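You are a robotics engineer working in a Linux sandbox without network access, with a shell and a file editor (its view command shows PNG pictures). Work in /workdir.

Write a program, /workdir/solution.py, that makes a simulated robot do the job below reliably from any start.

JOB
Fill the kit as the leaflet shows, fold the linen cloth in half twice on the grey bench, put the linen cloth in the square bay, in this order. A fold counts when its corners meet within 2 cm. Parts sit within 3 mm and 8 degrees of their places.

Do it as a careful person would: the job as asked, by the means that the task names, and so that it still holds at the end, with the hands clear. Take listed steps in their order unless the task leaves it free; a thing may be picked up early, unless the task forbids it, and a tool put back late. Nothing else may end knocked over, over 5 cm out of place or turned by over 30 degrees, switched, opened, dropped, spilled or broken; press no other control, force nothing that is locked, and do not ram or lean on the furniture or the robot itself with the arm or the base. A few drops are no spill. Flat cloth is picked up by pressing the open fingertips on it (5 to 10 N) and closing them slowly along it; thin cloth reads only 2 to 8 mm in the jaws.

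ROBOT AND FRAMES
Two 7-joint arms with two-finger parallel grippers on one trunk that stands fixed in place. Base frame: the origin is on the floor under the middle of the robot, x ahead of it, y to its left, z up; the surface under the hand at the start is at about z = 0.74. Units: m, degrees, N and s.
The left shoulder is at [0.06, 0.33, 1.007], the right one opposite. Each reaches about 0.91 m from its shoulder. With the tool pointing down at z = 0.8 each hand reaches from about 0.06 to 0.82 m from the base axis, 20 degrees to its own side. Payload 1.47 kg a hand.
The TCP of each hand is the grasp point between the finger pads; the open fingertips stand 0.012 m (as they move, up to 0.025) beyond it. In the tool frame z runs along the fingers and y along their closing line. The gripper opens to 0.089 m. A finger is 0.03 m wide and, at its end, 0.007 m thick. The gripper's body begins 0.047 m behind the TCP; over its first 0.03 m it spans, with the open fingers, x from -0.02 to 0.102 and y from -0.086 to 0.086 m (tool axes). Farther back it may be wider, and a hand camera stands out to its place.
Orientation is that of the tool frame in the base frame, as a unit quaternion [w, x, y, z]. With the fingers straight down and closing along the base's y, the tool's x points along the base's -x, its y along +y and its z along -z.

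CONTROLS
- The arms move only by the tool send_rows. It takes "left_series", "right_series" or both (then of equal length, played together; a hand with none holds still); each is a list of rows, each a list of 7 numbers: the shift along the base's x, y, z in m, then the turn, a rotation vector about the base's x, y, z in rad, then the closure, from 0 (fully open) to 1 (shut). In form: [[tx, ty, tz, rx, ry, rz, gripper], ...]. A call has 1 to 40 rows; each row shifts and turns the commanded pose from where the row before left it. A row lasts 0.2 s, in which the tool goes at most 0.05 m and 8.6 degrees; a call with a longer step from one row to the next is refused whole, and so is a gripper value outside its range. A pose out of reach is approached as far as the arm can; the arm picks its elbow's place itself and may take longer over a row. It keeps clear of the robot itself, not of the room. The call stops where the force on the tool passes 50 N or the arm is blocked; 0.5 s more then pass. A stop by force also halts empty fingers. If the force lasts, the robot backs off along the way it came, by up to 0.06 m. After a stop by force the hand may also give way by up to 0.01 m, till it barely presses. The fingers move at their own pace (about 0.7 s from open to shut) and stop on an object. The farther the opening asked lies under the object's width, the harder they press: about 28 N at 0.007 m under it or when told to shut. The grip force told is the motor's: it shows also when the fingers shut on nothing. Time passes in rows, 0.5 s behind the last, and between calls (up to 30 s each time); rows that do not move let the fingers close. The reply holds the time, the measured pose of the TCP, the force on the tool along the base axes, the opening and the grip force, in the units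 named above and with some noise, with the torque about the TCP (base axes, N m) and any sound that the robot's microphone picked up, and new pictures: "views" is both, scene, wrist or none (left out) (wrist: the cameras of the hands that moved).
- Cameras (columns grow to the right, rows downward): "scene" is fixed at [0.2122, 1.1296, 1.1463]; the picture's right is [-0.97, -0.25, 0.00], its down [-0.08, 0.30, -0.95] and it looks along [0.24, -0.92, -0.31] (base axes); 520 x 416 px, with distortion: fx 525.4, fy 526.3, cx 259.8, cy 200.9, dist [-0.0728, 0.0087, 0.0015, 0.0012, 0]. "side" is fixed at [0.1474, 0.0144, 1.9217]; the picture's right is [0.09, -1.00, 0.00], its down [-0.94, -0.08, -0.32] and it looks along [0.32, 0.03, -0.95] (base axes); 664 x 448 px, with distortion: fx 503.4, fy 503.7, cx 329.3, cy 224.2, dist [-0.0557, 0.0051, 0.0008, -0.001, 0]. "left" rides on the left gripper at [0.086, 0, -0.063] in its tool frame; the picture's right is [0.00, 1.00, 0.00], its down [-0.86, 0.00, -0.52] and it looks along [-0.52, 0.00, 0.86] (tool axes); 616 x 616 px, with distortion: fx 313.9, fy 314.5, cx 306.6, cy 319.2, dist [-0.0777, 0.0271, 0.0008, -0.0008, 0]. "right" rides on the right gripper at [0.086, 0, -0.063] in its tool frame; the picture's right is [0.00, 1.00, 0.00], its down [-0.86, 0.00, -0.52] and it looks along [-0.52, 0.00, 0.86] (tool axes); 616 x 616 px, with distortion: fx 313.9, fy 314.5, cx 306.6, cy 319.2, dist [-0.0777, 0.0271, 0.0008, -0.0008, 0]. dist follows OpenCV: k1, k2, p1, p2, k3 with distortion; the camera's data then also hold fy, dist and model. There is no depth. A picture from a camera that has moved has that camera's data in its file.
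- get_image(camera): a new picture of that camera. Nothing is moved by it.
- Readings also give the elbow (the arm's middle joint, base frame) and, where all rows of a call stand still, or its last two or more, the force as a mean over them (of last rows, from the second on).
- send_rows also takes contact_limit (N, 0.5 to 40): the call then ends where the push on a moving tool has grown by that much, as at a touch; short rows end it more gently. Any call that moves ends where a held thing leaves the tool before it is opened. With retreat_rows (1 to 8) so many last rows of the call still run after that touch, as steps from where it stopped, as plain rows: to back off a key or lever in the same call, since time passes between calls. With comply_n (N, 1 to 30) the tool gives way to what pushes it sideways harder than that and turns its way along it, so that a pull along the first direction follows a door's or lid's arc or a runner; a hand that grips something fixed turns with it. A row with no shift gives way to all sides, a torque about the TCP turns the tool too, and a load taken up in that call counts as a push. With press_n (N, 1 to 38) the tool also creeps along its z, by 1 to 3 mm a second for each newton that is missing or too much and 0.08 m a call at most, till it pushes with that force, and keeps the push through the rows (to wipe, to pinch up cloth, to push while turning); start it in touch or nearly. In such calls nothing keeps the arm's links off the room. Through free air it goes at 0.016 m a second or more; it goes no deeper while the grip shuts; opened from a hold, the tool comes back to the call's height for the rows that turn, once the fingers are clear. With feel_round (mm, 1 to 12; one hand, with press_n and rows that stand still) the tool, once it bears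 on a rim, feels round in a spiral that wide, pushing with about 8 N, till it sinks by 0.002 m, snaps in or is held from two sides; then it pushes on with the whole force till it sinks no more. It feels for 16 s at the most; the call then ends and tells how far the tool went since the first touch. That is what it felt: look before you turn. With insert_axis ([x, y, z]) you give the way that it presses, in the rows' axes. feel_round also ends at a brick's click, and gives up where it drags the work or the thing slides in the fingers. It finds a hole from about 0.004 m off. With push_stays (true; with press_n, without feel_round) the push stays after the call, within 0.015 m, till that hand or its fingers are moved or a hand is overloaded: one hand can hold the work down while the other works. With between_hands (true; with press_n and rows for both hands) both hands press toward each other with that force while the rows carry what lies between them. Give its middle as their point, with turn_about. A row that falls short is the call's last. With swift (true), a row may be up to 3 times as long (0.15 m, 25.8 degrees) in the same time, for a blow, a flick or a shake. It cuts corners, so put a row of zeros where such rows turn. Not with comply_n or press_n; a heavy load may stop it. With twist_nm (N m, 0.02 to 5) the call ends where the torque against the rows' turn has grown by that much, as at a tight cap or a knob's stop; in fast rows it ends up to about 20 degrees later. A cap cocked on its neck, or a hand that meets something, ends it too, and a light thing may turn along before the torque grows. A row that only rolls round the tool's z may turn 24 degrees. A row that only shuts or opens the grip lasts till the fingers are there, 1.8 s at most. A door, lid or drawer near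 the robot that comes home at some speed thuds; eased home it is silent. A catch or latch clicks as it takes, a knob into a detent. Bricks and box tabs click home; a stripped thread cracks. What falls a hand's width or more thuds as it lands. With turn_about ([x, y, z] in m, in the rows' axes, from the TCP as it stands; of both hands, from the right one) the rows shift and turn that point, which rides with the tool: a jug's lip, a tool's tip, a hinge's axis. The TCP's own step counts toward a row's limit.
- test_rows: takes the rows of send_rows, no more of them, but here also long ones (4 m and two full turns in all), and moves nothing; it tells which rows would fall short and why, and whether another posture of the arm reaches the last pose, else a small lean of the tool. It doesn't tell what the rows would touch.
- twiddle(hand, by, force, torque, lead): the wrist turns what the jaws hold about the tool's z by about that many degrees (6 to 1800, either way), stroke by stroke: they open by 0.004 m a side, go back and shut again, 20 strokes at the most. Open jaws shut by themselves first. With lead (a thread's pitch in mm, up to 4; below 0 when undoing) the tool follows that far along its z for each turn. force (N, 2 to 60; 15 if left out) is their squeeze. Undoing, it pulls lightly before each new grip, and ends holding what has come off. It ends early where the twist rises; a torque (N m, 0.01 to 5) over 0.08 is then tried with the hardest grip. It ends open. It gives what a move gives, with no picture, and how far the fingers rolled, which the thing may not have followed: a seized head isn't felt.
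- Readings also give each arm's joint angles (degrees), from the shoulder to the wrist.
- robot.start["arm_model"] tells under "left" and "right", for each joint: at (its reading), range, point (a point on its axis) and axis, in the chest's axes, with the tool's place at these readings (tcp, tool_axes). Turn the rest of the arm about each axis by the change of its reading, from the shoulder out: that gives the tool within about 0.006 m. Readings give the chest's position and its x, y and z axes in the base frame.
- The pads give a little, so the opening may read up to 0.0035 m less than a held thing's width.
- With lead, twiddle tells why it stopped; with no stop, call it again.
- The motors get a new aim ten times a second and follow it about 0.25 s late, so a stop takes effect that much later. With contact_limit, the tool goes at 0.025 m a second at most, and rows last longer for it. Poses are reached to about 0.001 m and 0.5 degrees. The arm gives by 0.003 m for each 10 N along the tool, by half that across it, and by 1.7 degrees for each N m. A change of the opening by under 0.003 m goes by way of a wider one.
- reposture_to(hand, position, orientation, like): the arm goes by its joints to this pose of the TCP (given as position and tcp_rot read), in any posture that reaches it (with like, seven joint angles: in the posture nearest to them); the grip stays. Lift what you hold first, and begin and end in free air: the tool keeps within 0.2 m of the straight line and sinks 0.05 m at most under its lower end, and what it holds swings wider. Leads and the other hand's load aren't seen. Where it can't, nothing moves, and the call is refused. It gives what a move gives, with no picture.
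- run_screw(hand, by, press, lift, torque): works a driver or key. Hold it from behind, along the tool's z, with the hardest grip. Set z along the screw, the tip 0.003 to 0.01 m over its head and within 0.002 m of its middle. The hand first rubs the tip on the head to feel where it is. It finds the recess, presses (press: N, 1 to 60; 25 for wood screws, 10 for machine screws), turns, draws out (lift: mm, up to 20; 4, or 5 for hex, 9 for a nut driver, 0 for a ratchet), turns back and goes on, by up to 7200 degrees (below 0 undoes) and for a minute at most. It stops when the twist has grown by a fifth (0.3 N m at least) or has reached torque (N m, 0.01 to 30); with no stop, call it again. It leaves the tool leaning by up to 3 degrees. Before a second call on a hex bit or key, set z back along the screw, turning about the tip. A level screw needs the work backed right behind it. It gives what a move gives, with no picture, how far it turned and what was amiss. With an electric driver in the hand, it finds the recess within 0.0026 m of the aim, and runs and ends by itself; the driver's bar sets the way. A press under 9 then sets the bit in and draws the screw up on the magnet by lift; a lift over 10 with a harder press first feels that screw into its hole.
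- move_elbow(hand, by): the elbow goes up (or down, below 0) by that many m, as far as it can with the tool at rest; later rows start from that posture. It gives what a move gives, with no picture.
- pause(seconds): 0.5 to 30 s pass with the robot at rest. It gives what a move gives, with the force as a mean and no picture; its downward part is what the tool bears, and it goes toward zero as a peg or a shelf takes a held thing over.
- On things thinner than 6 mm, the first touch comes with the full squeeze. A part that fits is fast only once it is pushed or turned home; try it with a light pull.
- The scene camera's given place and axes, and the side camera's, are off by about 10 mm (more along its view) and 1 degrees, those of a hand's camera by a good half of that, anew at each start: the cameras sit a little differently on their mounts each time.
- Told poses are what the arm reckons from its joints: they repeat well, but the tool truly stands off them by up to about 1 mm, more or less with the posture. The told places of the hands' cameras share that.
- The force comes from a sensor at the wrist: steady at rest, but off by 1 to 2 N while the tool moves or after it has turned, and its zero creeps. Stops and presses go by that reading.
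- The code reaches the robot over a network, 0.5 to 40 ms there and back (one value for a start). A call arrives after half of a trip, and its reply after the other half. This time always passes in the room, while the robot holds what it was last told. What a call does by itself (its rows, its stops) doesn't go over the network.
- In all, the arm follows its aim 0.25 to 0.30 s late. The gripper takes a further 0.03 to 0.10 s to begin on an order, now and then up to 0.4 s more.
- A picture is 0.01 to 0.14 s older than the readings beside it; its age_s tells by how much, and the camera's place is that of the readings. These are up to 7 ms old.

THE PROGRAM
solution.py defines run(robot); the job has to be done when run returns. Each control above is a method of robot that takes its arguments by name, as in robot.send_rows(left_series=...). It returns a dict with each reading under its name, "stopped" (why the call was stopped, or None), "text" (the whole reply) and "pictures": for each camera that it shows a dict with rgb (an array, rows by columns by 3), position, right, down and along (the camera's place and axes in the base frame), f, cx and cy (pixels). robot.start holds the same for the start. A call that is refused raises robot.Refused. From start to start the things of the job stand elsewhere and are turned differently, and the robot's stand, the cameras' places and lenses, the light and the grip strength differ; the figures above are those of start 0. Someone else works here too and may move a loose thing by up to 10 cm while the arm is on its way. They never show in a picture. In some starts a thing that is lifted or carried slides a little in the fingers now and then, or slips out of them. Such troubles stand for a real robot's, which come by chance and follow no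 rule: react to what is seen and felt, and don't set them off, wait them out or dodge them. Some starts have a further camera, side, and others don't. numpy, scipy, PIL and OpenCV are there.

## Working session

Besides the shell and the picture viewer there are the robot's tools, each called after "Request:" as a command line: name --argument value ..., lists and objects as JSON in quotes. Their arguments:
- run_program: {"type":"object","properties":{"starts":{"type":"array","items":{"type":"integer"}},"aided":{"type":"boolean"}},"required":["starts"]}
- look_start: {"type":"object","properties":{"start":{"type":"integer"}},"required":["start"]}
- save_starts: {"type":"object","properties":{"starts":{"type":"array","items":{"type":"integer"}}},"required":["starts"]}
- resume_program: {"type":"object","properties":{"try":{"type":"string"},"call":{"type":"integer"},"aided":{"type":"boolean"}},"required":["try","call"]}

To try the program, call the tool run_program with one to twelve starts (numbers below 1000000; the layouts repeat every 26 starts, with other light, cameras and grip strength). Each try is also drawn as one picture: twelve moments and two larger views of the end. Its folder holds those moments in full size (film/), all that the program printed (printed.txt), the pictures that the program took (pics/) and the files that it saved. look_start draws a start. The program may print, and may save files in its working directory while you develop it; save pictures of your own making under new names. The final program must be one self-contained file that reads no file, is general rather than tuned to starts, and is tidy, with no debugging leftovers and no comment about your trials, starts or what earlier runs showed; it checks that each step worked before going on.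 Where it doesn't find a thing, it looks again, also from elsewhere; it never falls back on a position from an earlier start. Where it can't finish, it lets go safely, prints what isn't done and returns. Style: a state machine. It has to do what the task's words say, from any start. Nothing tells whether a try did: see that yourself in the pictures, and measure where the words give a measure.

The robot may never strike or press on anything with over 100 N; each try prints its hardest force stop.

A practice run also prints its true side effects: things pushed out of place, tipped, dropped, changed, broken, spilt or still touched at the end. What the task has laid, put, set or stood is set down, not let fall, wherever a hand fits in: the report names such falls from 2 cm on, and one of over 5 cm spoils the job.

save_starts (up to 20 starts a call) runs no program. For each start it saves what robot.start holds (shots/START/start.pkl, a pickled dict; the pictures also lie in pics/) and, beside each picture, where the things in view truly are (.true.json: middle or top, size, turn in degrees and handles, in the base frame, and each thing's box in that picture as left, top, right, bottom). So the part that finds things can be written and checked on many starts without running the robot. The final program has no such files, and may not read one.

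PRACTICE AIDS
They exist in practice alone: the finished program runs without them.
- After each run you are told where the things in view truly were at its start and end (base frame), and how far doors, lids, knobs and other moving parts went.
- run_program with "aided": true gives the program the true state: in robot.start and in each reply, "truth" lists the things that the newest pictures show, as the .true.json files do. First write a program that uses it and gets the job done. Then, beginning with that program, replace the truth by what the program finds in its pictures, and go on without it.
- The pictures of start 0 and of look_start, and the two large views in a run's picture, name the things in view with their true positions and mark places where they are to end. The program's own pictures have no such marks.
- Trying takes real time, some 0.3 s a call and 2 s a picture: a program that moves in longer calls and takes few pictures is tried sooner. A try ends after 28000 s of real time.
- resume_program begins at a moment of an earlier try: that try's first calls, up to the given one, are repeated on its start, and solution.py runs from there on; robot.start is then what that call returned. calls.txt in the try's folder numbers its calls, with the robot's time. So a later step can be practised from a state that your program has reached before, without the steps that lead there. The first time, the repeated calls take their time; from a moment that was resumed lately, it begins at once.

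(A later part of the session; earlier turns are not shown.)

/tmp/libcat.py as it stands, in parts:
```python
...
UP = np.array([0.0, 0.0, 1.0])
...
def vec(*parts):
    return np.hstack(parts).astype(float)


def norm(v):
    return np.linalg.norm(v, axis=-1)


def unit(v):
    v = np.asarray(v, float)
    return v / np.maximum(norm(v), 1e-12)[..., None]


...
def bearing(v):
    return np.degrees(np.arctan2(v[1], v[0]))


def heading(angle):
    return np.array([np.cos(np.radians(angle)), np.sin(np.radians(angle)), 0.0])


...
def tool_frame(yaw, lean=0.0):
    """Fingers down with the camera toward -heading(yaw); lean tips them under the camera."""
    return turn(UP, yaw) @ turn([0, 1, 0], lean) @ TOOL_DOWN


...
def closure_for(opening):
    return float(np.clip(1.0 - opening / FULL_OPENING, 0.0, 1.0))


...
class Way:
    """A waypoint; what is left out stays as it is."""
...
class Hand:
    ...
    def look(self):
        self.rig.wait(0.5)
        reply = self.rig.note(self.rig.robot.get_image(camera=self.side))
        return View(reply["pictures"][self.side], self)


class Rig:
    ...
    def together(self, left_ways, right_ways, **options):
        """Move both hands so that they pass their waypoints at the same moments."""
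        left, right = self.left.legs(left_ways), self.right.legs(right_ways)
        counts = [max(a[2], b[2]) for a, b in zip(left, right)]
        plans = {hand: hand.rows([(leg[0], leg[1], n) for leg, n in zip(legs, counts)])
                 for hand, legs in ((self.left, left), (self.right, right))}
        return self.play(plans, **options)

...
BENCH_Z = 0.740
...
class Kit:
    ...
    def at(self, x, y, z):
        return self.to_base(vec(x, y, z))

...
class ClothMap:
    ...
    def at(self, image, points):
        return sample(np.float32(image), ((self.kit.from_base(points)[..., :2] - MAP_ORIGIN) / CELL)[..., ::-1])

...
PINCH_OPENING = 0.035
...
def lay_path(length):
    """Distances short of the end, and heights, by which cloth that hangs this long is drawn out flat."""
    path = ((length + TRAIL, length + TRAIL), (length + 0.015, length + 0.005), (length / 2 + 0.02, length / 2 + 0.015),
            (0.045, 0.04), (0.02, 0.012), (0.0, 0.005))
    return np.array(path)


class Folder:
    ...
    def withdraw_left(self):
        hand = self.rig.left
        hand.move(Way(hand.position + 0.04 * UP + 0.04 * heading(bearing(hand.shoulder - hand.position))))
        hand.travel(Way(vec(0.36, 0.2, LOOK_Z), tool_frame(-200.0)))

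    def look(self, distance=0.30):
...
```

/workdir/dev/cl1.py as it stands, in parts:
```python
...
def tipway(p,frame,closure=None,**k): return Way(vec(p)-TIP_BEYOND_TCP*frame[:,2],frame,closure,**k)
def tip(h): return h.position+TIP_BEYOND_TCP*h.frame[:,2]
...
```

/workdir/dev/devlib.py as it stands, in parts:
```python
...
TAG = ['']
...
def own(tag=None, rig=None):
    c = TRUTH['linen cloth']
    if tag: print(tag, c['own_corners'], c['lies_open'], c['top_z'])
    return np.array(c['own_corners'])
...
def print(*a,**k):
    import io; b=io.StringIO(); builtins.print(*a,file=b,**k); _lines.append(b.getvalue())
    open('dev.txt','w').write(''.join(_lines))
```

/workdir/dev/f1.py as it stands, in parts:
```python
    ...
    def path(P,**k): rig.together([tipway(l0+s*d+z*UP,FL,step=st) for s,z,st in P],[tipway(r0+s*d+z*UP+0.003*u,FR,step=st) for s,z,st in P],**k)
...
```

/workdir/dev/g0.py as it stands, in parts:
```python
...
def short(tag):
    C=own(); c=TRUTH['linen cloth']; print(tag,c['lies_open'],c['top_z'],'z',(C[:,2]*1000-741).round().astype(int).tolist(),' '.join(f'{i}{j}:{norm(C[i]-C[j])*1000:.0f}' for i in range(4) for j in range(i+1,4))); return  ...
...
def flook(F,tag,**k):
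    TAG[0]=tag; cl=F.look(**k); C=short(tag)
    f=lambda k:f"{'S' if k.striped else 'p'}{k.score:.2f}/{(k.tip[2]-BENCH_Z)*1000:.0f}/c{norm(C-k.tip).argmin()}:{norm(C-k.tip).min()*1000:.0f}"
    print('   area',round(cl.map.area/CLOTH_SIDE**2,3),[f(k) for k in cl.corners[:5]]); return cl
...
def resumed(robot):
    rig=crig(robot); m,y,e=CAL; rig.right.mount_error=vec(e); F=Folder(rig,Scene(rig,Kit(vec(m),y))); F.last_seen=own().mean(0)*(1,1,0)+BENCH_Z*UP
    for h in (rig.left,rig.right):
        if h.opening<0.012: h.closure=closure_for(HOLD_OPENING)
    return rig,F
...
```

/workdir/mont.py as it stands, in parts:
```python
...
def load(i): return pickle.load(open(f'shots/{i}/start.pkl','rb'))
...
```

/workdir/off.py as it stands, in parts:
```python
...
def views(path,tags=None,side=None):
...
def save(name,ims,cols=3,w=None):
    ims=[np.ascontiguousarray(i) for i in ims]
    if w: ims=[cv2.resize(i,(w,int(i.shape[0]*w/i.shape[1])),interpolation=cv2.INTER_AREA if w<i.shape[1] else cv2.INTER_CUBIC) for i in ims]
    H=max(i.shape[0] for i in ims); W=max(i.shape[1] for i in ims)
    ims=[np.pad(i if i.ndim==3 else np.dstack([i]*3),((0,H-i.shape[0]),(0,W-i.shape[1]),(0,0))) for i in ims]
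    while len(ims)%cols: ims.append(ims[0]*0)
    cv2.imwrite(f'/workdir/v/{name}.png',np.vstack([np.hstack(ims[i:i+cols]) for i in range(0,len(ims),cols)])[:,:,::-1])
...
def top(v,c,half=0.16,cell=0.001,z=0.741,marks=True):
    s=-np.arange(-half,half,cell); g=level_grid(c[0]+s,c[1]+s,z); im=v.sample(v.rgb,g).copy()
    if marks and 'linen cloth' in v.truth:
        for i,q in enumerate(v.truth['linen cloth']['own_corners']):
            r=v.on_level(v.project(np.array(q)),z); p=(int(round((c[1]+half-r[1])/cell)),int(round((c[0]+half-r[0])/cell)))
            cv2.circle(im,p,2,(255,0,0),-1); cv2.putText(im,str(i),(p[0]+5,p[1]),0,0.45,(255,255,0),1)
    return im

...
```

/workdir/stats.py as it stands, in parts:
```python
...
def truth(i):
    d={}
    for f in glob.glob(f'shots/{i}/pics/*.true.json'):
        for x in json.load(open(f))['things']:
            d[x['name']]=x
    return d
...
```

```bash
cd /workdir && cat off.py; W=0 ./cshow 024 cloth 4 | head -5; cp v/a.png v/b.png; ./cshow 026 laid,hang 4
```

```text
# offline helpers: load library and logged views
import pickle,glob,cv2,numpy as np,types,sys
src=''.join(open(f).read() for f in sorted(glob.glob('/workdir/src/*.py')))
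open('/tmp/libcat.py','w').write(src)
sys.path.insert(0,'/tmp'); sys.dont_write_bytecode=True
from libcat import *
np.set_printoptions(precision=4,suppress=True,linewidth=200)
class FakeRig(Rig):
    def __init__(s,state):
        s.state=state; s.left,s.right=Hand(s,'left'),Hand(s,'right')
def views(path,tags=None,side=None):
    if not path.endswith('.pkl'): path=f'/workdir/runs/{path}/log.pkl'
    out=[]
    for l in pickle.load(open(path,'rb')):
        if tags and l['tag'] not in tags: continue
        if side and l['side']!=side: continue
        rig=FakeRig(l['state']); h=getattr(rig,l['side']); h.mount_error=l['err']
        pic=dict(l['pic']); pic['rgb']=cv2.imdecode(pic['png'],1)
        v=View(pic,h); v.truth=l['truth']; v.tag=l['tag']; v.rig=rig; out.append(v)
    return out
def save(name,ims,cols=3,w=None):
    ims=[np.ascontiguousarray(i) for i in ims]
    if w: ims=[cv2.resize(i,(w,int(i.shape[0]*w/i.shape[1])),interpolation=cv2.INTER_AREA if w<i.shape[1] else cv2.INTER_CUBIC) for i in ims]
    H=max(i.shape[0] for i in ims); W=max(i.shape[1] for i in ims)
    ims=[np.pad(i if i.ndim==3 else np.dstack([i]*3),((0,H-i.shape[0]),(0,W-i.shape[1]),(0,0))) for i in ims]
    while len(ims)%cols: ims.append(ims[0]*0)
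    cv2.imwrite(f'/workdir/v/{name}.png',np.vstack([np.hstack(ims[i:i+cols]) for i in range(0,len(ims),cols)])[:,:,::-1])
import os
def calibrated(run,tags=None):
    """left views of a survey run with calibration applied"""
    f=f'/workdir/runs/{run}/cal.pkl'
    V=views(run,side='left')
    if os.path.exists(f): mid,yaw,err=pickle.load(open(f,'rb')); kit=Kit(mid,yaw)
    else:
        W=[v for v in V if v.tag in('over','lkit')]; K=np.array(W[1].truth['class kit']['centre'])
        kit,err=calibrate(W,K+[0,0.09,0]); pickle.dump((kit.middle,kit.yaw,err),open(f,'wb'))
    T={}
    for v in V: v.calibrate(err); T.update(v.truth)
    cast=colour_cast([v for v in V if v.tag=='lkit'],kit)
    for v in V: v.hand.colour_cast=cast
    return [v for v in V if not tags or v.tag in tags],kit,T

def draw(v,pls,scale=1,im=None):
    if im is None: im=cv2.resize(v.rgb,None,fx=scale,fy=scale,interpolation=cv2.INTER_CUBIC)
    for p in pls:
        if p is None: continue
        pts,_,sh=outline(p.part.shape,p.middle,p.axis,v)
        for q in v.project(pts[sh]): cv2.circle(im,tuple(((q+0.5)*scale-0.5).round().astype(int)),1 if scale>1 else 0,(0,255,0),-1)
    return im

def logged(run):
    """views of a Job run with calibration and cast as the program had them, and the kit"""
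    V=views(run); K=None
    W=[v for v in V if v.tag.startswith('find_kit') and v.hand.side=='left']
    f=f'/workdir/runs/{run}/cal.pkl'
    if os.path.exists(f): mid,yaw,err=pickle.load(open(f,'rb')); kit=Kit(mid,yaw)
    else:
        kit,err=calibrate(W[-5:],np.array(W[-1].truth['class kit']['centre'])+[0,0.09,0]); pickle.dump((kit.middle,kit.yaw,err),open(f,'wb'))
    for v in W: v.calibrate(err)
    cast=colour_cast(W[-5:],kit); T={}
    for v in V:
        if v.hand.side=='left': v.hand.colour_cast=cast
        T.update(v.truth); v.all=dict(T)
    return V,kit
def P(n): return [q for q in LEAFLET if q.name.startswith(n)][0]
def closeup(v,pl,half=0.06,size=480,dots=True):
    c=v.project(pl.middle); r=half*v.focal[0]/((pl.middle-v.place)@v.axes[:,2]); k=size/(2*r)
    M=np.array([[k,0,size/2-k*c[0]],[0,k,size/2-k*c[1]]]); im=cv2.warpAffine(v.rgb,M,(size,size),flags=cv2.INTER_CUBIC)
    if dots:
        pts,out,sh=outline(pl.part.shape,pl.middle,pl.axis,v)
        f=edge_fit(pl.part,*(v.sample(v.tones,pts+w*out) for w in(-1.5,1.5)))
        for q,ff in zip(v.project(pts[sh]),f[sh]): cv2.circle(im,tuple((M@[*q,1]).round().astype(int)),2,(int(255*(1-ff)),int(255*ff),0),-1)
    return im

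def top(v,c,half=0.16,cell=0.001,z=0.741,marks=True):
    s=-np.arange(-half,half,cell); g=level_grid(c[0]+s,c[1]+s,z); im=v.sample(v.rgb,g).copy()
    if marks and 'linen cloth' in v.truth:
        for i,q in enumerate(v.truth['linen cloth']['own_corners']):
            r=v.on_level(v.project(np.array(q)),z); p=(int(round((c[1]+half-r[1])/cell)),int(round((c[0]+half-r[0])/cell)))
            cv2.circle(im,p,2,(255,0,0),-1); cv2.putText(im,str(i),(p[0]+5,p[1]),0,0.45,(255,255,0),1)
    return im

def kit_of(run):
    for v in views(run):
        if 'class kit' in v.truth: return Kit(np.array(v.truth['class kit']['centre'][:2]),0.0)
def drawmap(cl,v,half=0.16,cell=0.0008,text='',least=0.15):
    m=cl.map; c=m.middle; im=top(v,c,half,cell); f=lambda r:(int(round((c[1]+half-r[1])/cell)),int(round((c[0]+half-r[0])/cell)))
    for q in m.outline[::3]: cv2.circle(im,f(q),0,(0,255,0),-1)
    for k in cl.corners:
        if k.score>least:
            col=(0,255,255) if k.striped else (255,0,255)
            for e in k.edges: cv2.line(im,f(k.tip),f(k.tip+0.015*e),col,1)
            cv2.putText(im,f'{k.score*100:.0f}/{(k.tip[2]-BENCH_Z)*1000:.0f}',f(k.tip-0.014*k.inward+[-0.004,0.02,0]),0,0.45,col,1)
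    cv2.putText(im,text,(5,20),0,0.6,(255,255,0),2)
    return im
== 024_start0

== 024_start1

== 024_start2
== 026_start0
start 0.25 0.806 z [0, 0, 0, 0] 01:95 02:208 03:192 12:114 13:130 23:125
   area 0.224 ['S0.81/-0/c3:1', 'S0.57/1/c0:2', 'p0.55/1/c2:63', 'p0.35/13/c2:66', 'p0.35/-0/c2:3']
  take right 58 [ 2.1 -0.3  1.8] 2.0 19.3 6.9
  take left 64 [ 3.1 -1.8  0.7] 2.0 21.9 7.4
  hang 0.09 1.051 z [305, 64, 41, 285] 01:241 02:369 03:262 12:263 13:345 23:244
    left 3 [-16.   3. -10.] 2.0 21.2
    right 0 [18. -0. -1.] 2.0 18.7
laid 0.82 0.762 z [5, 0, 0, 21] 01:183 02:337 03:264 12:268 13:321 23:205
   area 0.871 ['p0.95/-0/c2:2', 'p0.56/1/c1:1', 'p0.49/6/c3:31', 'p0.39/17/c0:31', 'p0.17/-0/c0:6']
== 026_start1
start 0.26 0.796 z [0, 0, 0, 0] 01:94 02:192 03:182 12:99 13:139 23:133
   area 0.234 ['S0.63/11/c0:11', 'S0.55/-0/c3:1', 'p0.43/2/c2:25', 'p0.38/7/c1:66', 'p0.34/11/c2:10']
  take right 53 [2.3 0.  1.6] 2.0 21.1 7.1
  take left 60 [ 1.8 -0.4  0.1] 2.0 28.0 6.5
  hang 0.07 1.043 z [302, 42, 35, 280] 01:261 02:385 03:267 12:261 13:345 23:245
    left 3 [-14.  10.  -2.] 2.0 27.6
    right 0 [-27.   1. -14.] 2.0 20.4
laid 0.94 0.754 z [7, 2, 5, 0] 01:258 02:386 03:265 12:269 13:357 23:259
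   area 0.976 ['p0.55/5/c2:3', 'p0.56/-0/c1:4', 'p0.47/10/c3:12', 'p0.34/3/c0:6']
== 026_start2
start 0.27 0.794 z [0, 0, 0, 0] 01:87 02:216 03:222 12:129 13:146 23:100
   area 0.259 ['S0.94/-0/c0:2', 'S0.91/-0/c3:2', 'p0.54/15/c2:30', 'p0.34/13/c0:54', 'p0.31/17/c2:47']
  take right 56 [ 1.5 -0.5  1.9] 1.7 21.0 7.7
  take left 63 [ 1.9 -2.1  0.8] 2.1 20.6 6.6
  hang 0.1 1.044 z [289, 39, 39, 285] 01:255 02:373 03:271 12:234 13:334 23:248
    left 3 [-14.  10.  -4.] 2.1 20.8
    right 0 [-29.  -1.  -5.] 1.7 20.6
laid 0.93 0.754 z [0, 0, 1, 4] 01:223 02:389 03:273 12:246 13:316 23:263
   area 0.98 ['p0.63/1/c2:2', 'S0.56/-0/c0:3', 'p0.43/9/c3:11', 'p0.15/-0/c1:35']
== 026_start5
start 0.27 0.798 z [0, -1, 0, 0] 01:103 02:216 03:196 12:120 13:142 23:103
   area 0.258 ['p0.67/5/c2:62', 'S0.58/-0/c0:3', 'S0.56/-0/c3:1', 'S0.47/3/c2:6', 'p0.35/8/c0:50']
  take right 52 [1.7 0.  2.9] 9.9 20.2 6.5
  take left 62 [ 1.8 -2.1  0.8] 3.1 8.6 7.7
  hang 0.08 1.038 z [284, 53, 30, 281] 01:233 02:369 03:270 12:251 13:340 23:251
    left 3 [-19.   8.  -8.] 1.9 6.1
    right 0 [-23.   1.   4.] 9.6 18.8
laid 0.87 0.76 z [13, 0, 0, 0] 01:209 02:352 03:268 12:266 13:360 23:265
   area 0.92 ['p0.65/-0/c2:2', 'p0.47/8/c3:12', 'p0.48/1/c1:2', 'p0.42/13/c0:14', 'p0.21/-0/c0:47']
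```

View /workdir/v/b.png

```text
read_image /workdir/v/b.png failed: ret.returncode=1, ret.stderr=b'convert: the picture is 1600x4800 pixels; each side may be at most 4096\n'
```

View /workdir/v/a.png

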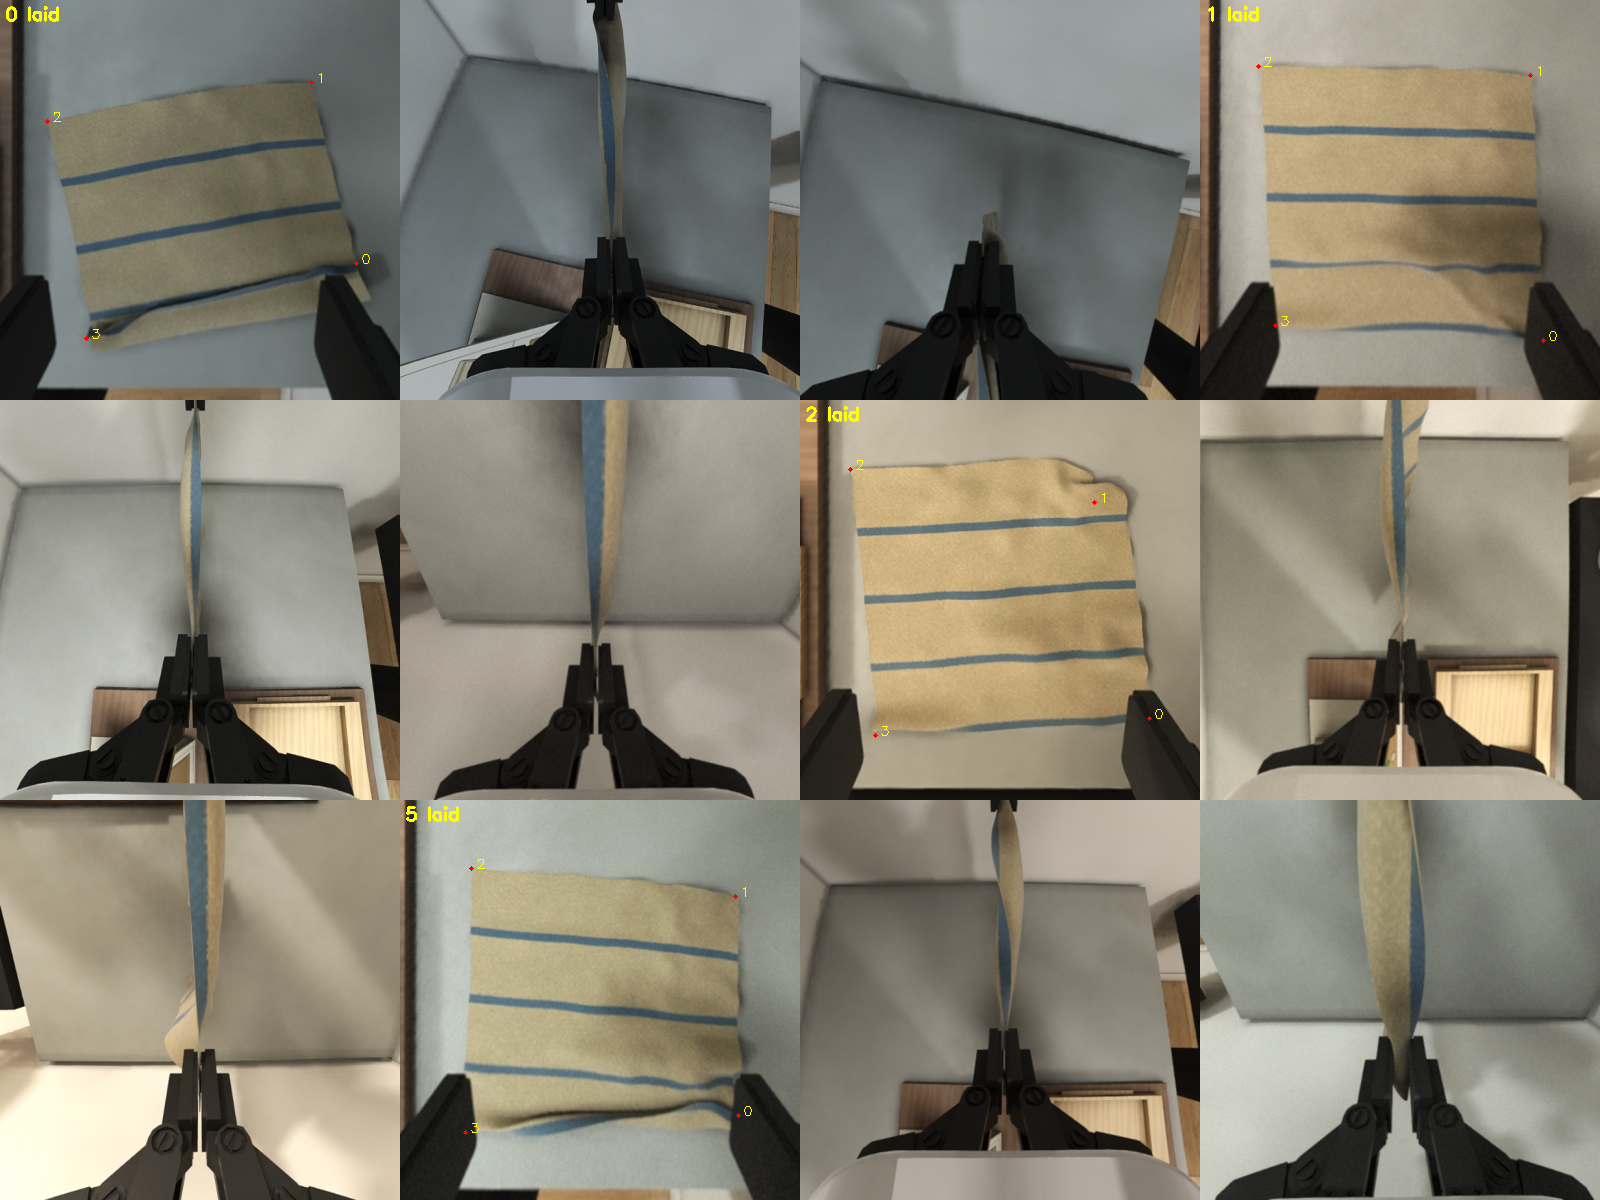

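```bash
cd /workdir && cat > /tmp/s.py <<'F'
from off import *
ims=[]
for s in (0,1,2,3,4,5,6,7,9,16,22,24):
    V=views(f'024_start{s}',['cloth']); v=V[1]; c=np.array(v.truth['linen cloth']['own_corners']); c=(c.max(0)+c.min(0))/2
    im=top(v,c,0.16,0.16/150); cv2.putText(im,f'{s}',(5,20),0,0.6,(255,255,0),2); ims.append(im)
save('a',ims,4)
F
./py /tmp/s.py; python3 - <<'F'
import json
d=json.load(open('/workdir/shots/0/pics/000_side.true.json')) if __import__('os').path.exists('/workdir/shots/0/pics/000_side.true.json') else None
import glob
if d is None: d=json.load(open(glob.glob('/workdir/shots/0/**/*side*.true.json',recursive=True)[0]))
for t in (d if isinstance(d,list) else d.get('things',d)):
    if 'cloth' in t['name'] or 'kit' in t['name']: print(t)
F
```

```text
{'name': 'linen cloth', 'centre': [0.571, -0.324, 0.76], 'corners': [[0.463, -0.361, 0.741], [0.644, -0.424, 0.741], [0.639, -0.299, 0.75], [0.494, -0.257, 0.751]], 'top_z': 0.806, 'own_corners': [[0.644, -0.424, 0.741], [0.592, -0.345, 0.741], [0.525, -0.253, 0.741], [0.463, -0.361, 0.741]], 'lies_open': 0.25, 'box': [450, 200, 517, 269]}
{'name': 'class kit', 'centre': [0.512, 0.077, 0.762], 'size': [0.356, 0.236, 0.02], 'yaw': -90.0, 'tilt': 0, 'foot_top_z': [0.752, 0.772], 'box': [235, 183, 390, 291]}
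{'name': 'kit board', 'centre': [0.63, 0.175, 0.75], 'size': [0.59, 0.53, 0.02], 'yaw': -90.0, 'tilt': 0, 'foot_top_z': [0.74, 0.76], 'box': [146, 90, 404, 306]}
```

View /workdir/v/a.png

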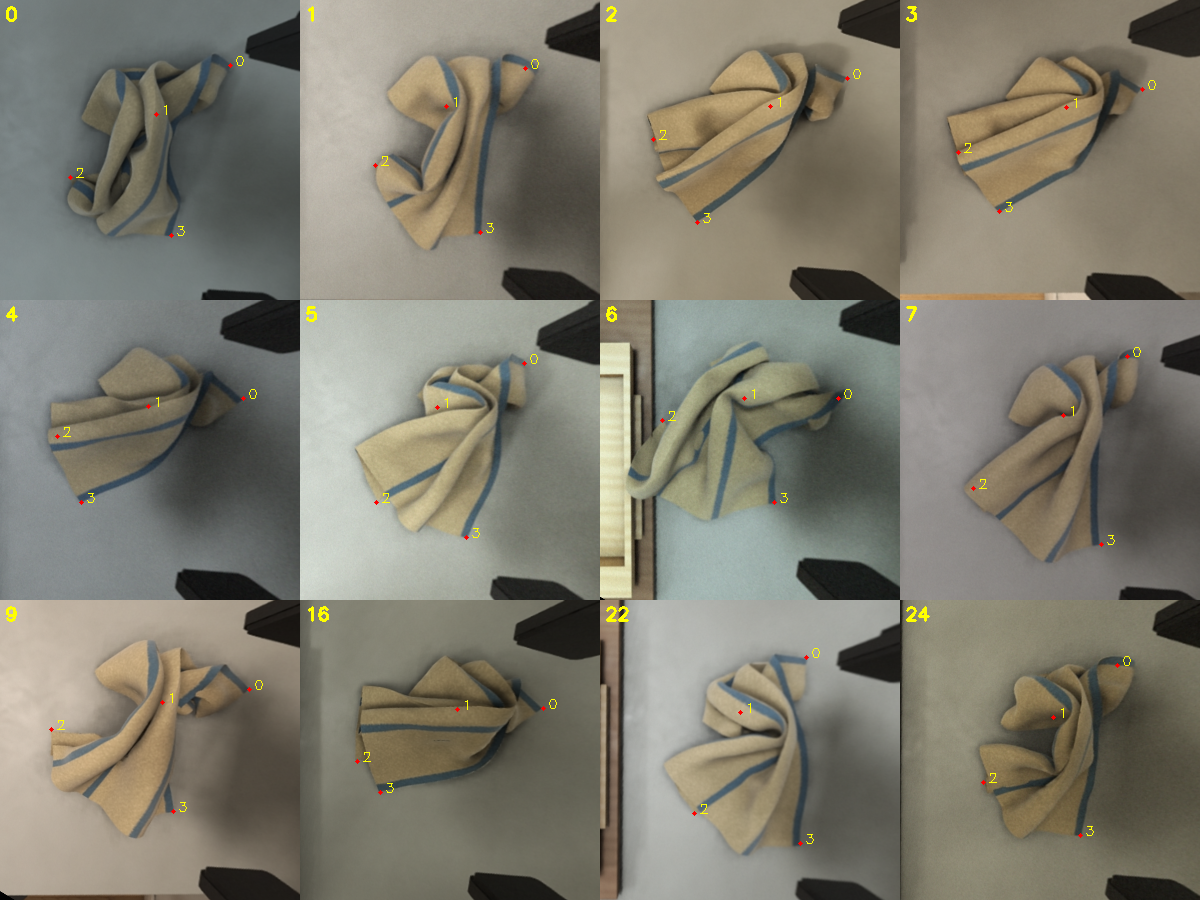

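```bash
cd /workdir && sed -n '28,46p' runs/026_start0/calls.txt | cut -c1-150; python3 - <<'F'
import json,glob
for s in range(26):
    f=[x for x in glob.glob(f'/workdir/shots/{s}/**/*.true.json',recursive=True)]
    T={}
    for x in f:
        d=json.load(open(x))
        for t in (d if isinstance(d,list) else d.get('things',d)): T[t['name']]=t
    k=T.get('class kit',{}).get('centre'); c=T.get('linen cloth',{}).get('own_corners')
    import numpy as np
    print(s,k and k[:2], k and round(float(np.hypot(k[0]-0.06,k[1]-0.25-0.33)),2), c and k and (np.array(c)[[3,0],:2]-k[:2]).round(2).tolist(), c and round(float(np.hypot(c[3][0]-0.06,c[3][1]-0.33)),2))
F
```

```text
28 53.7 s send_rows
29 58.5 s send_rows
30 60.3 s send_rows
31 63.9 s send_rows
32 71.2 s send_rows
33 72.3 s pause
34 72.3 s get_image
35 73.4 s pause
36 73.4 s get_image
37 80.0 s send_rows
38 83.9 s send_rows
39 84.9 s send_rows
40 87.4 s reposture_to
41 88.7 s send_rows
42 90.2 s reposture_to
43 91.3 s pause
44 91.3 s get_image
45 94.1 s send_rows
46 95.1 s pause
0 [0.512, 0.077] 0.68 [[-0.05, -0.44], [0.13, -0.5]] 0.8
1 [0.462, 0.127] 0.61 [[-0.1, -0.41], [0.07, -0.46]] 0.68
2 [0.362, 0.077] 0.59 [[-0.04, -0.32], [0.11, -0.48]] 0.63
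3 [0.412, -0.023] 0.7 [[-0.09, -0.31], [0.04, -0.47]] 0.72
4 [0.512, 0.077] 0.68 [[0.02, -0.3], [0.13, -0.48]] 0.73
5 [0.462, 0.177] 0.57 [[-0.1, -0.42], [0.09, -0.48]] 0.65
6 [0.512, 0.027] 0.71 [[-0.04, -0.33], [0.07, -0.4]] 0.75
7 [0.512, 0.127] 0.64 [[-0.06, -0.44], [0.14, -0.46]] 0.75
8 [0.462, 0.027] 0.68 [[-0.11, -0.4], [0.08, -0.41]] 0.76
9 [0.562, 0.027] 0.75 [[-0.09, -0.45], [0.04, -0.53]] 0.86
10 [0.462, 0.077] 0.64 [[-0.09, -0.45], [0.08, -0.5]] 0.77
11 [0.512, 0.077] 0.68 [[-0.1, -0.42], [0.1, -0.47]] 0.76
12 [0.462, 0.127] 0.61 [[-0.07, -0.41], [0.1, -0.48]] 0.7
13 [0.512, 0.177] 0.61 [[-0.13, -0.43], [0.06, -0.46]] 0.67
14 [0.462, 0.077] 0.64 [[-0.09, -0.28], [0.04, -0.43]] 0.62
15 [0.412, 0.077] 0.61 [[-0.01, -0.48], [0.19, -0.45]] 0.81
16 [0.512, -0.023] 0.75 [[-0.01, -0.29], [0.08, -0.46]] 0.78
17 [0.562, 0.127] 0.68 [[-0.13, -0.33], [0.03, -0.46]] 0.65
18 [0.462, 0.027] 0.68 [[-0.02, -0.35], [0.14, -0.49]] 0.76
19 [0.462, 0.127] 0.61 [[-0.12, -0.35], [0.08, -0.41]] 0.62
20 [0.562, 0.077] 0.71 [[-0.14, -0.3], [-0.01, -0.45]] 0.66
21 [0.462, 0.077] 0.64 [[-0.06, -0.34], [0.13, -0.4]] 0.69
22 [0.512, -0.073] 0.79 [[-0.09, -0.39], [0.1, -0.4]] 0.87
23 [0.362, 0.077] 0.59 [[-0.08, -0.33], [0.07, -0.48]] 0.62
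24 [0.512, 0.027] 0.71 [[-0.05, -0.39], [0.14, -0.43]] 0.8
25 [0.512, 0.077] 0.68 [[-0.06, -0.41], [0.15, -0.45]] 0.77
```

```bash
cd /workdir && cat > dev/g4.py <<'F'
def both(rig,*shifts,**k):
    L,R=rig.left,rig.right; l,r=L.position.copy(),R.position.copy()
    rig.together([Way(l+vec(s),step=st) for *s,st in shifts],[Way(r+vec(s),step=st) for *s,st in shifts],**k)
def peek2(rig,tag):
    TAG[0]=tag; rig.left.look(); rig.right.look(); C=short(tag)
    for h in (rig.left,rig.right):
        t=tip(h); i=norm(C-t).argmin(); print('    ',h.side,i,'tip',t,'corner-tip',((C[i]-t)*1000).round())
@guarded
def run(robot):
    rig,F=resumed(robot); L,R=rig.left,rig.right; peek2(rig,'hang'); print(L.frame,R.frame)
    u=unit((R.position-L.position)*(1,1,0)); back=np.cross(UP,u); print(back)
    back=heading(round(bearing(tip(R)-tip(L))+90)); path=lay_path(0.254)@np.array([back,UP]); d=np.diff(path,axis=0)
    both(rig,(*d[0],0.015),(*(d[0]+d[1]),0.015)); peek2(rig,'half')
    both(rig,(*d[2],0.015)); peek2(rig,'low')
    both(rig,(*d[3],0.015),(*(d[3]+d[4]),0.015)); peek2(rig,'down')
    rig.together(*[[Way(closure=closure_for(PINCH_OPENING),rows=3),Way(rows=2)]]*2); peek2(rig,'open')
    both(rig,(0,0,0.04,0.02)); peek2(rig,'up')
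F
./rs 026_start0 dev/g4.py
```

```text
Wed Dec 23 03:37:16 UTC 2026
```

Request:
resume_program --try "026_start0" --call 36 --aided true

```text
start 0: the program ran to its end; ended at 99 s after 29 calls; force stops 0; side effects: none; picture: runs/028_start0/film.png
truly, at the start (base frame, m): green gel jar middle [0.432, 0.355, 0.766], turned -100.0 degrees; blue gel jar middle [0.445, 0.298, 0.766], turned 0.0 degrees; pink gel jar middle [0.364, 0.533, 0.754], turned -78.0 degrees; purple gel jar middle [0.515, 0.377, 0.766], turned 95.0 degrees; beige gel jar middle [0.505, 0.295, 0.766], turned 107.0 degrees; ring mould middle [0.427, 0.523, 0.751], turned 147.0 degrees; mixing beaker middle [0.626, 0.405, 0.772], turned 27.0 degrees; gloss bottle middle [0.385, 0.438, 0.791], turned 125.0 degrees; yellow tint bottle middle [0.377, 0.35, 0.787], turned -49.0 degrees; red tint bottle middle [0.666, 0.339, 0.787], turned 37.0 degrees; small resin bottle middle [0.588, 0.497, 0.787], turned 167.0 degrees; linen cloth middle [0.571, -0.324, 0.76], its own corners [[0.644, -0.424, 0.741], [0.592, -0.345, 0.741], [0.525, -0.253, 0.741], [0.463, -0.361, 0.741]], 25% lying open; grey bench top [0.735, 0.205, 0.74], turned -90.0 degrees; square bay top [0.512, -0.006, 0.757], turned -90.0 degrees; class kit middle [0.512, 0.077, 0.762], turned -90.0 degrees; kit board middle [0.63, 0.175, 0.75], turned -90.0 degrees
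truly, at the end (base frame, m): green gel jar middle [0.432, 0.355, 0.766], turned -100.0 degrees; blue gel jar middle [0.445, 0.298, 0.766], turned 0.0 degrees; pink gel jar middle [0.364, 0.533, 0.754], turned -78.0 degrees; purple gel jar middle [0.515, 0.377, 0.766], turned 95.0 degrees; beige gel jar middle [0.505, 0.295, 0.766], turned 107.0 degrees; ring mould middle [0.427, 0.523, 0.751], turned 147.0 degrees; mixing beaker middle [0.626, 0.405, 0.772], turned 27.0 degrees; gloss bottle middle [0.385, 0.438, 0.791], turned 125.0 degrees; yellow tint bottle middle [0.377, 0.35, 0.787], turned -49.0 degrees; red tint bottle middle [0.666, 0.339, 0.787], turned 37.0 degrees; small resin bottle middle [0.588, 0.497, 0.787], turned 167.0 degrees; linen cloth middle [0.503, -0.308, 0.742], its own corners [[0.466, -0.454, 0.746], [0.643, -0.411, 0.741], [0.604, -0.146, 0.741], [0.38, -0.211, 0.766]], 82% lying open; grey bench top [0.735, 0.205, 0.74], turned -90.0 degrees; square bay top [0.512, -0.006, 0.757], turned -90.0 degrees; class kit middle [0.512, 0.077, 0.762], turned -90.0 degrees
```

```bash
cd /workdir && cat show; ./show 028_start0 0 4 400
```

```text
#!/bin/bash
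# show [run] : dev.txt and a sheet of all logged views
cd /workdir; r=${1:-$(ls runs | tail -1)}; cut -c1-260 runs/$r/dev.txt
cat > /tmp/show.py <<F
from off import *
V=views('$r'); V=V[${2:-0}:]; ims=[]
for v in V:
    im=v.rgb.copy(); cv2.putText(im,v.tag+' '+v.hand.side,(5,25),0,0.9,(255,255,0),2); ims.append(im)
save('a',ims,${3:-4},${4:-390})
F
./py /tmp/show.py
hang 0.09 1.051 z [305, 64, 41, 285] 01:241 02:369 03:262 12:263 13:345 23:244
     left 3 tip [ 0.672 -0.165  1.031] corner-tip [-7. 27. -5.]
     right 0 tip [ 0.718 -0.376  1.033] corner-tip [  5. -17.  13.]
[[ 0.153 -0.978  0.14 ]
 [-0.727 -0.207 -0.654]
 [ 0.669 -0.002 -0.743]] [[ 0.175 -0.979  0.102]
 [-0.848 -0.203 -0.489]
 [ 0.5   -0.001 -0.866]]
[ 0.976  0.216 -0.   ]
half 0.4 0.905 z [158, 0, 0, 139] 01:176 02:321 03:263 12:265 13:310 23:175
     left 3 tip [ 0.533 -0.195  0.884] corner-tip [-5. 28. -4.]
     right 0 tip [ 0.58  -0.406  0.886] corner-tip [  5. -17.  13.]
low 0.75 0.802 z [56, 0, 0, 37] 01:187 02:336 03:263 12:265 13:323 23:211
     left 3 tip [ 0.433 -0.216  0.782] corner-tip [-5. 27. -4.]
     right 0 tip [ 0.48  -0.427  0.784] corner-tip [  6. -18.  13.]
down 0.83 0.77 z [23, 0, 0, 6] 01:206 02:348 03:262 12:268 13:335 23:226
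     left 3 tip [ 0.389 -0.225  0.747] corner-tip [-5. 26. -0.]
     right 0 tip [ 0.436 -0.437  0.749] corner-tip [  7. -17.  15.]
open 0.82 0.768 z [18, 0, 0, 25] 01:185 02:337 03:256 12:268 13:332 23:234
     left 3 tip [ 0.389 -0.225  0.747] corner-tip [-9. 15. 19.]
     right 0 tip [ 0.436 -0.437  0.749] corner-tip [ 27. -15.  10.]
up 0.82 0.766 z [5, 0, 0, 25] 01:182 02:338 03:259 12:268 13:331 23:235
     left 3 tip [ 0.389 -0.225  0.787] corner-tip [ -9.  14. -21.]
     right 0 tip [ 0.436 -0.437  0.789] corner-tip [ 30. -17. -43.]
```

View /workdir/v/a.png

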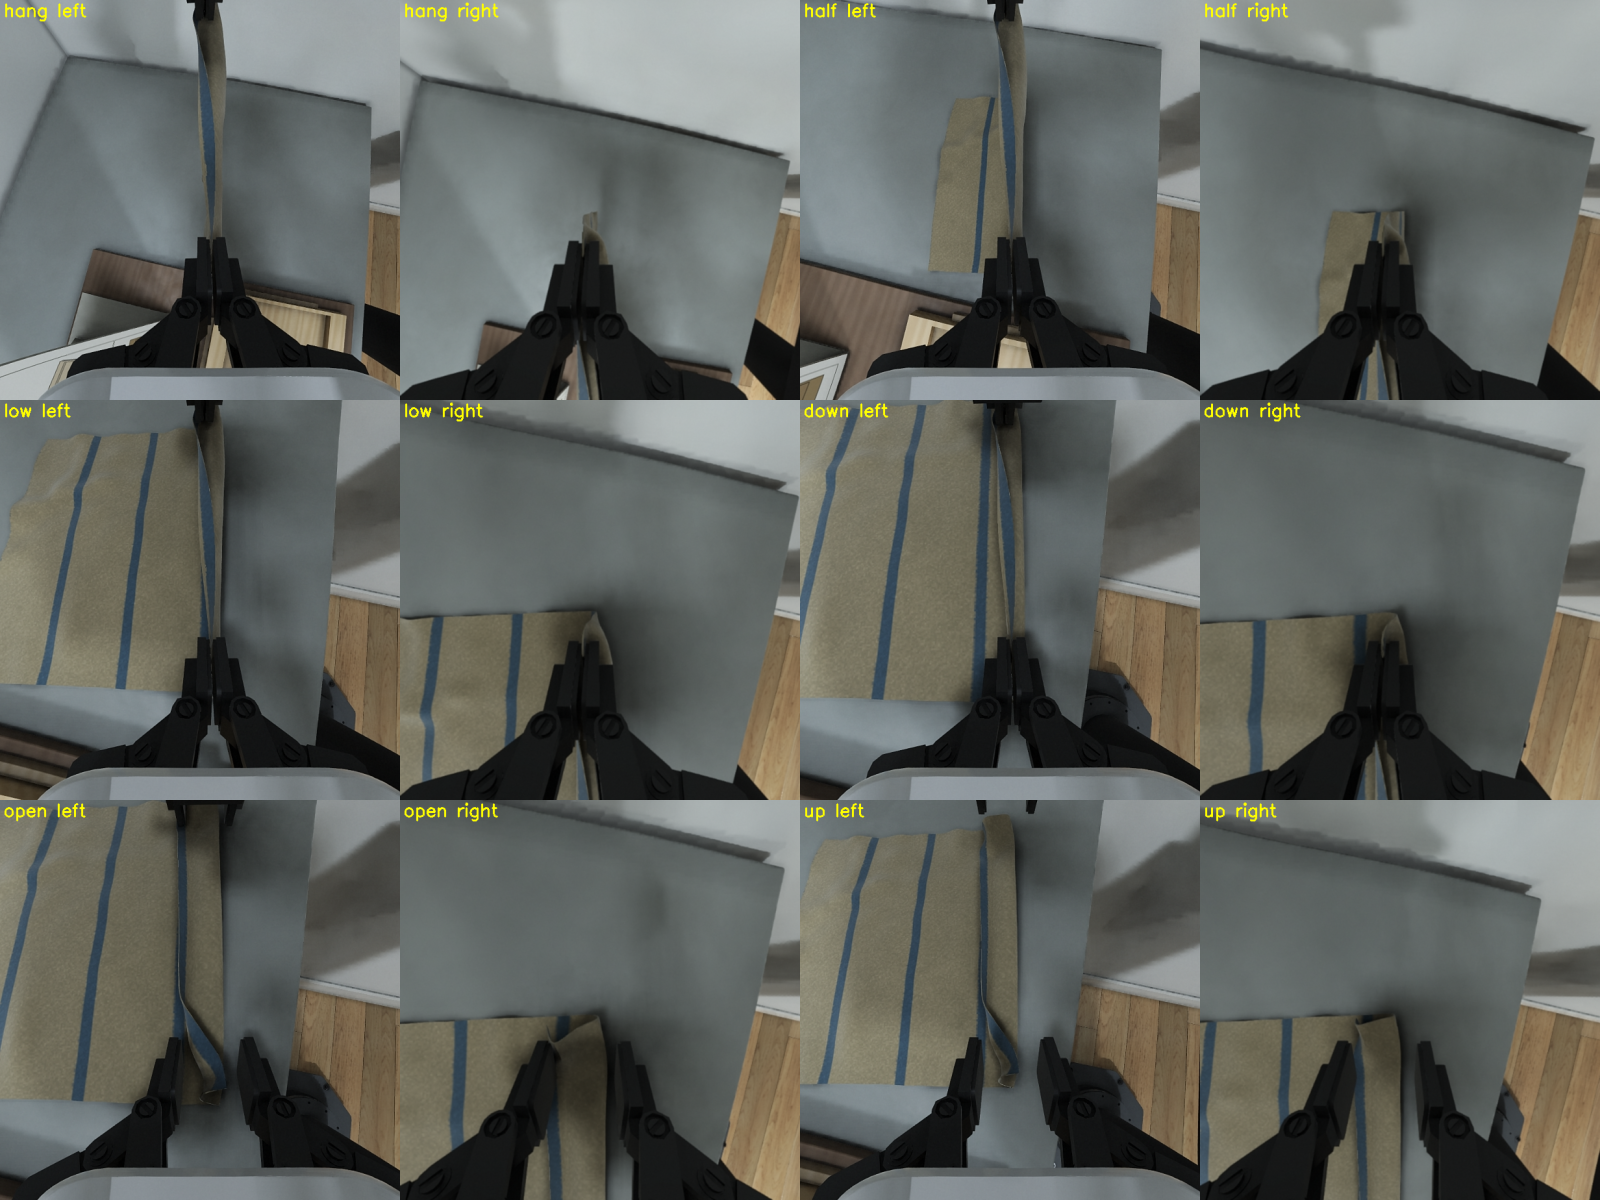

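```bash
cd /workdir && python3 - <<'F'
s=open('dev/g4.py').read()
open('dev/h0.py','w').write(s[:s.index('@guarded')]+'''
def tips(rig,*pts,**k):
    """pts: (middle of nips xyz, step); keeps hands' offset"""
    m=(tip(rig.left)+tip(rig.right))/2
    both(rig,*[(*(vec(p)-m),st) for p,st in pts],**k)
''')
s=open('rs').read().replace('dev/g0.py','dev/g0.py dev/h0.py'); open('rs','w').write(s)
F
cat > dev/g5.py <<'F'
@guarded
def run(robot):
    rig,F=resumed(robot); L,R=rig.left,rig.right; K=F.kit
    def go(*pts):
        fl,fr=tool_frame(-90,30),tool_frame(-90,0)
        rig.together([tipway(K.at(x,-0.24,BENCH_Z+z+0.007),fl,step=st) for x,z,st in pts],[tipway(K.at(x,-0.24-0.216,BENCH_Z+z),fr,step=st) for x,z,st in pts])
    go((-0.21,0.30,0.03),(-0.21,0.30,0.03),(-0.21,0.05,0.03)); peek2(rig,'front')
    go((-0.05,0.035,0.015)); peek2(rig,'half')
    go((0.08,0.02,0.015),(0.12,0.006,0.015)); peek2(rig,'down')
    rig.together(*[[Way(closure=closure_for(PINCH_OPENING),rows=3),Way(rows=2)]]*2); peek2(rig,'open')
    both(rig,(0.03,0,0,0.01),(0.03,0,0.04,0.02)); peek2(rig,'up')
    F.withdraw_left(); F.last_seen=own().mean(0); flook(F,'laid')
F
./rs 026_start0 dev/g5.py
```

```text
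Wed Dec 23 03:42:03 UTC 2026
```

Request:
resume_program --try "026_start0" --call 36 --aided true

```text
start 0: the program ran to its end; ended at 79 s after 1 calls; force stops 0; side effects: linen is still touched; picture: runs/029_start0/film.png
truly, at the start (base frame, m): green gel jar middle [0.432, 0.355, 0.766], turned -100.0 degrees; blue gel jar middle [0.445, 0.298, 0.766], turned 0.0 degrees; pink gel jar middle [0.364, 0.533, 0.754], turned -78.0 degrees; purple gel jar middle [0.515, 0.377, 0.766], turned 95.0 degrees; beige gel jar middle [0.505, 0.295, 0.766], turned 107.0 degrees; ring mould middle [0.427, 0.523, 0.751], turned 147.0 degrees; mixing beaker middle [0.626, 0.405, 0.772], turned 27.0 degrees; gloss bottle middle [0.385, 0.438, 0.791], turned 125.0 degrees; yellow tint bottle middle [0.377, 0.35, 0.787], turned -49.0 degrees; red tint bottle middle [0.666, 0.339, 0.787], turned 37.0 degrees; small resin bottle middle [0.588, 0.497, 0.787], turned 167.0 degrees; linen cloth middle [0.571, -0.324, 0.76], its own corners [[0.644, -0.424, 0.741], [0.592, -0.345, 0.741], [0.525, -0.253, 0.741], [0.463, -0.361, 0.741]], 25% lying open; grey bench top [0.735, 0.205, 0.74], turned -90.0 degrees; square bay top [0.512, -0.006, 0.757], turned -90.0 degrees; class kit middle [0.512, 0.077, 0.762], turned -90.0 degrees; kit board middle [0.63, 0.175, 0.75], turned -90.0 degrees
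truly, at the end (base frame, m): green gel jar middle [0.432, 0.355, 0.766], turned -100.0 degrees; blue gel jar middle [0.445, 0.298, 0.766], turned 0.0 degrees; pink gel jar middle [0.364, 0.533, 0.754], turned -78.0 degrees; purple gel jar middle [0.515, 0.377, 0.766], turned 95.0 degrees; beige gel jar middle [0.505, 0.295, 0.766], turned 107.0 degrees; ring mould middle [0.427, 0.523, 0.751], turned 147.0 degrees; mixing beaker middle [0.626, 0.405, 0.772], turned 27.0 degrees; gloss bottle middle [0.385, 0.438, 0.791], turned 125.0 degrees; yellow tint bottle middle [0.377, 0.35, 0.787], turned -49.0 degrees; red tint bottle middle [0.666, 0.339, 0.787], turned 37.0 degrees; small resin bottle middle [0.588, 0.497, 0.787], turned 167.0 degrees; linen cloth middle [0.34, -0.282, 0.935], its own corners [[0.366, -0.354, 1.042], [0.342, -0.394, 0.805], [0.382, -0.157, 0.813], [0.348, -0.188, 1.054]], 10% lying open; grey bench top [0.735, 0.205, 0.74], turned -90.0 degrees; square bay top [0.512, -0.006, 0.757], turned -90.0 degrees; class kit middle [0.512, 0.077, 0.762], turned -90.0 degrees
```

```bash
cd /workdir && ./show 029_start0 0 5 320
```

```text
  ! 79.4 ['left hand out of reach, approached as far as the arm can: row 26 (row 26: the arm is stretched; short by 0.011 m and 6.0 degrees)']
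TROUBLE a pose was out of reachTraceback (most recent call last):
  File "/tmp/show.py", line 5, in <module>
    save('a',ims,5,320)
    ~~~~^^^^^^^^^^^^^^^
  File "/workdir/off.py", line 24, in save
    H=max(i.shape[0] for i in ims); W=max(i.shape[1] for i in ims)
ValueError: max() iterable argument is empty
```

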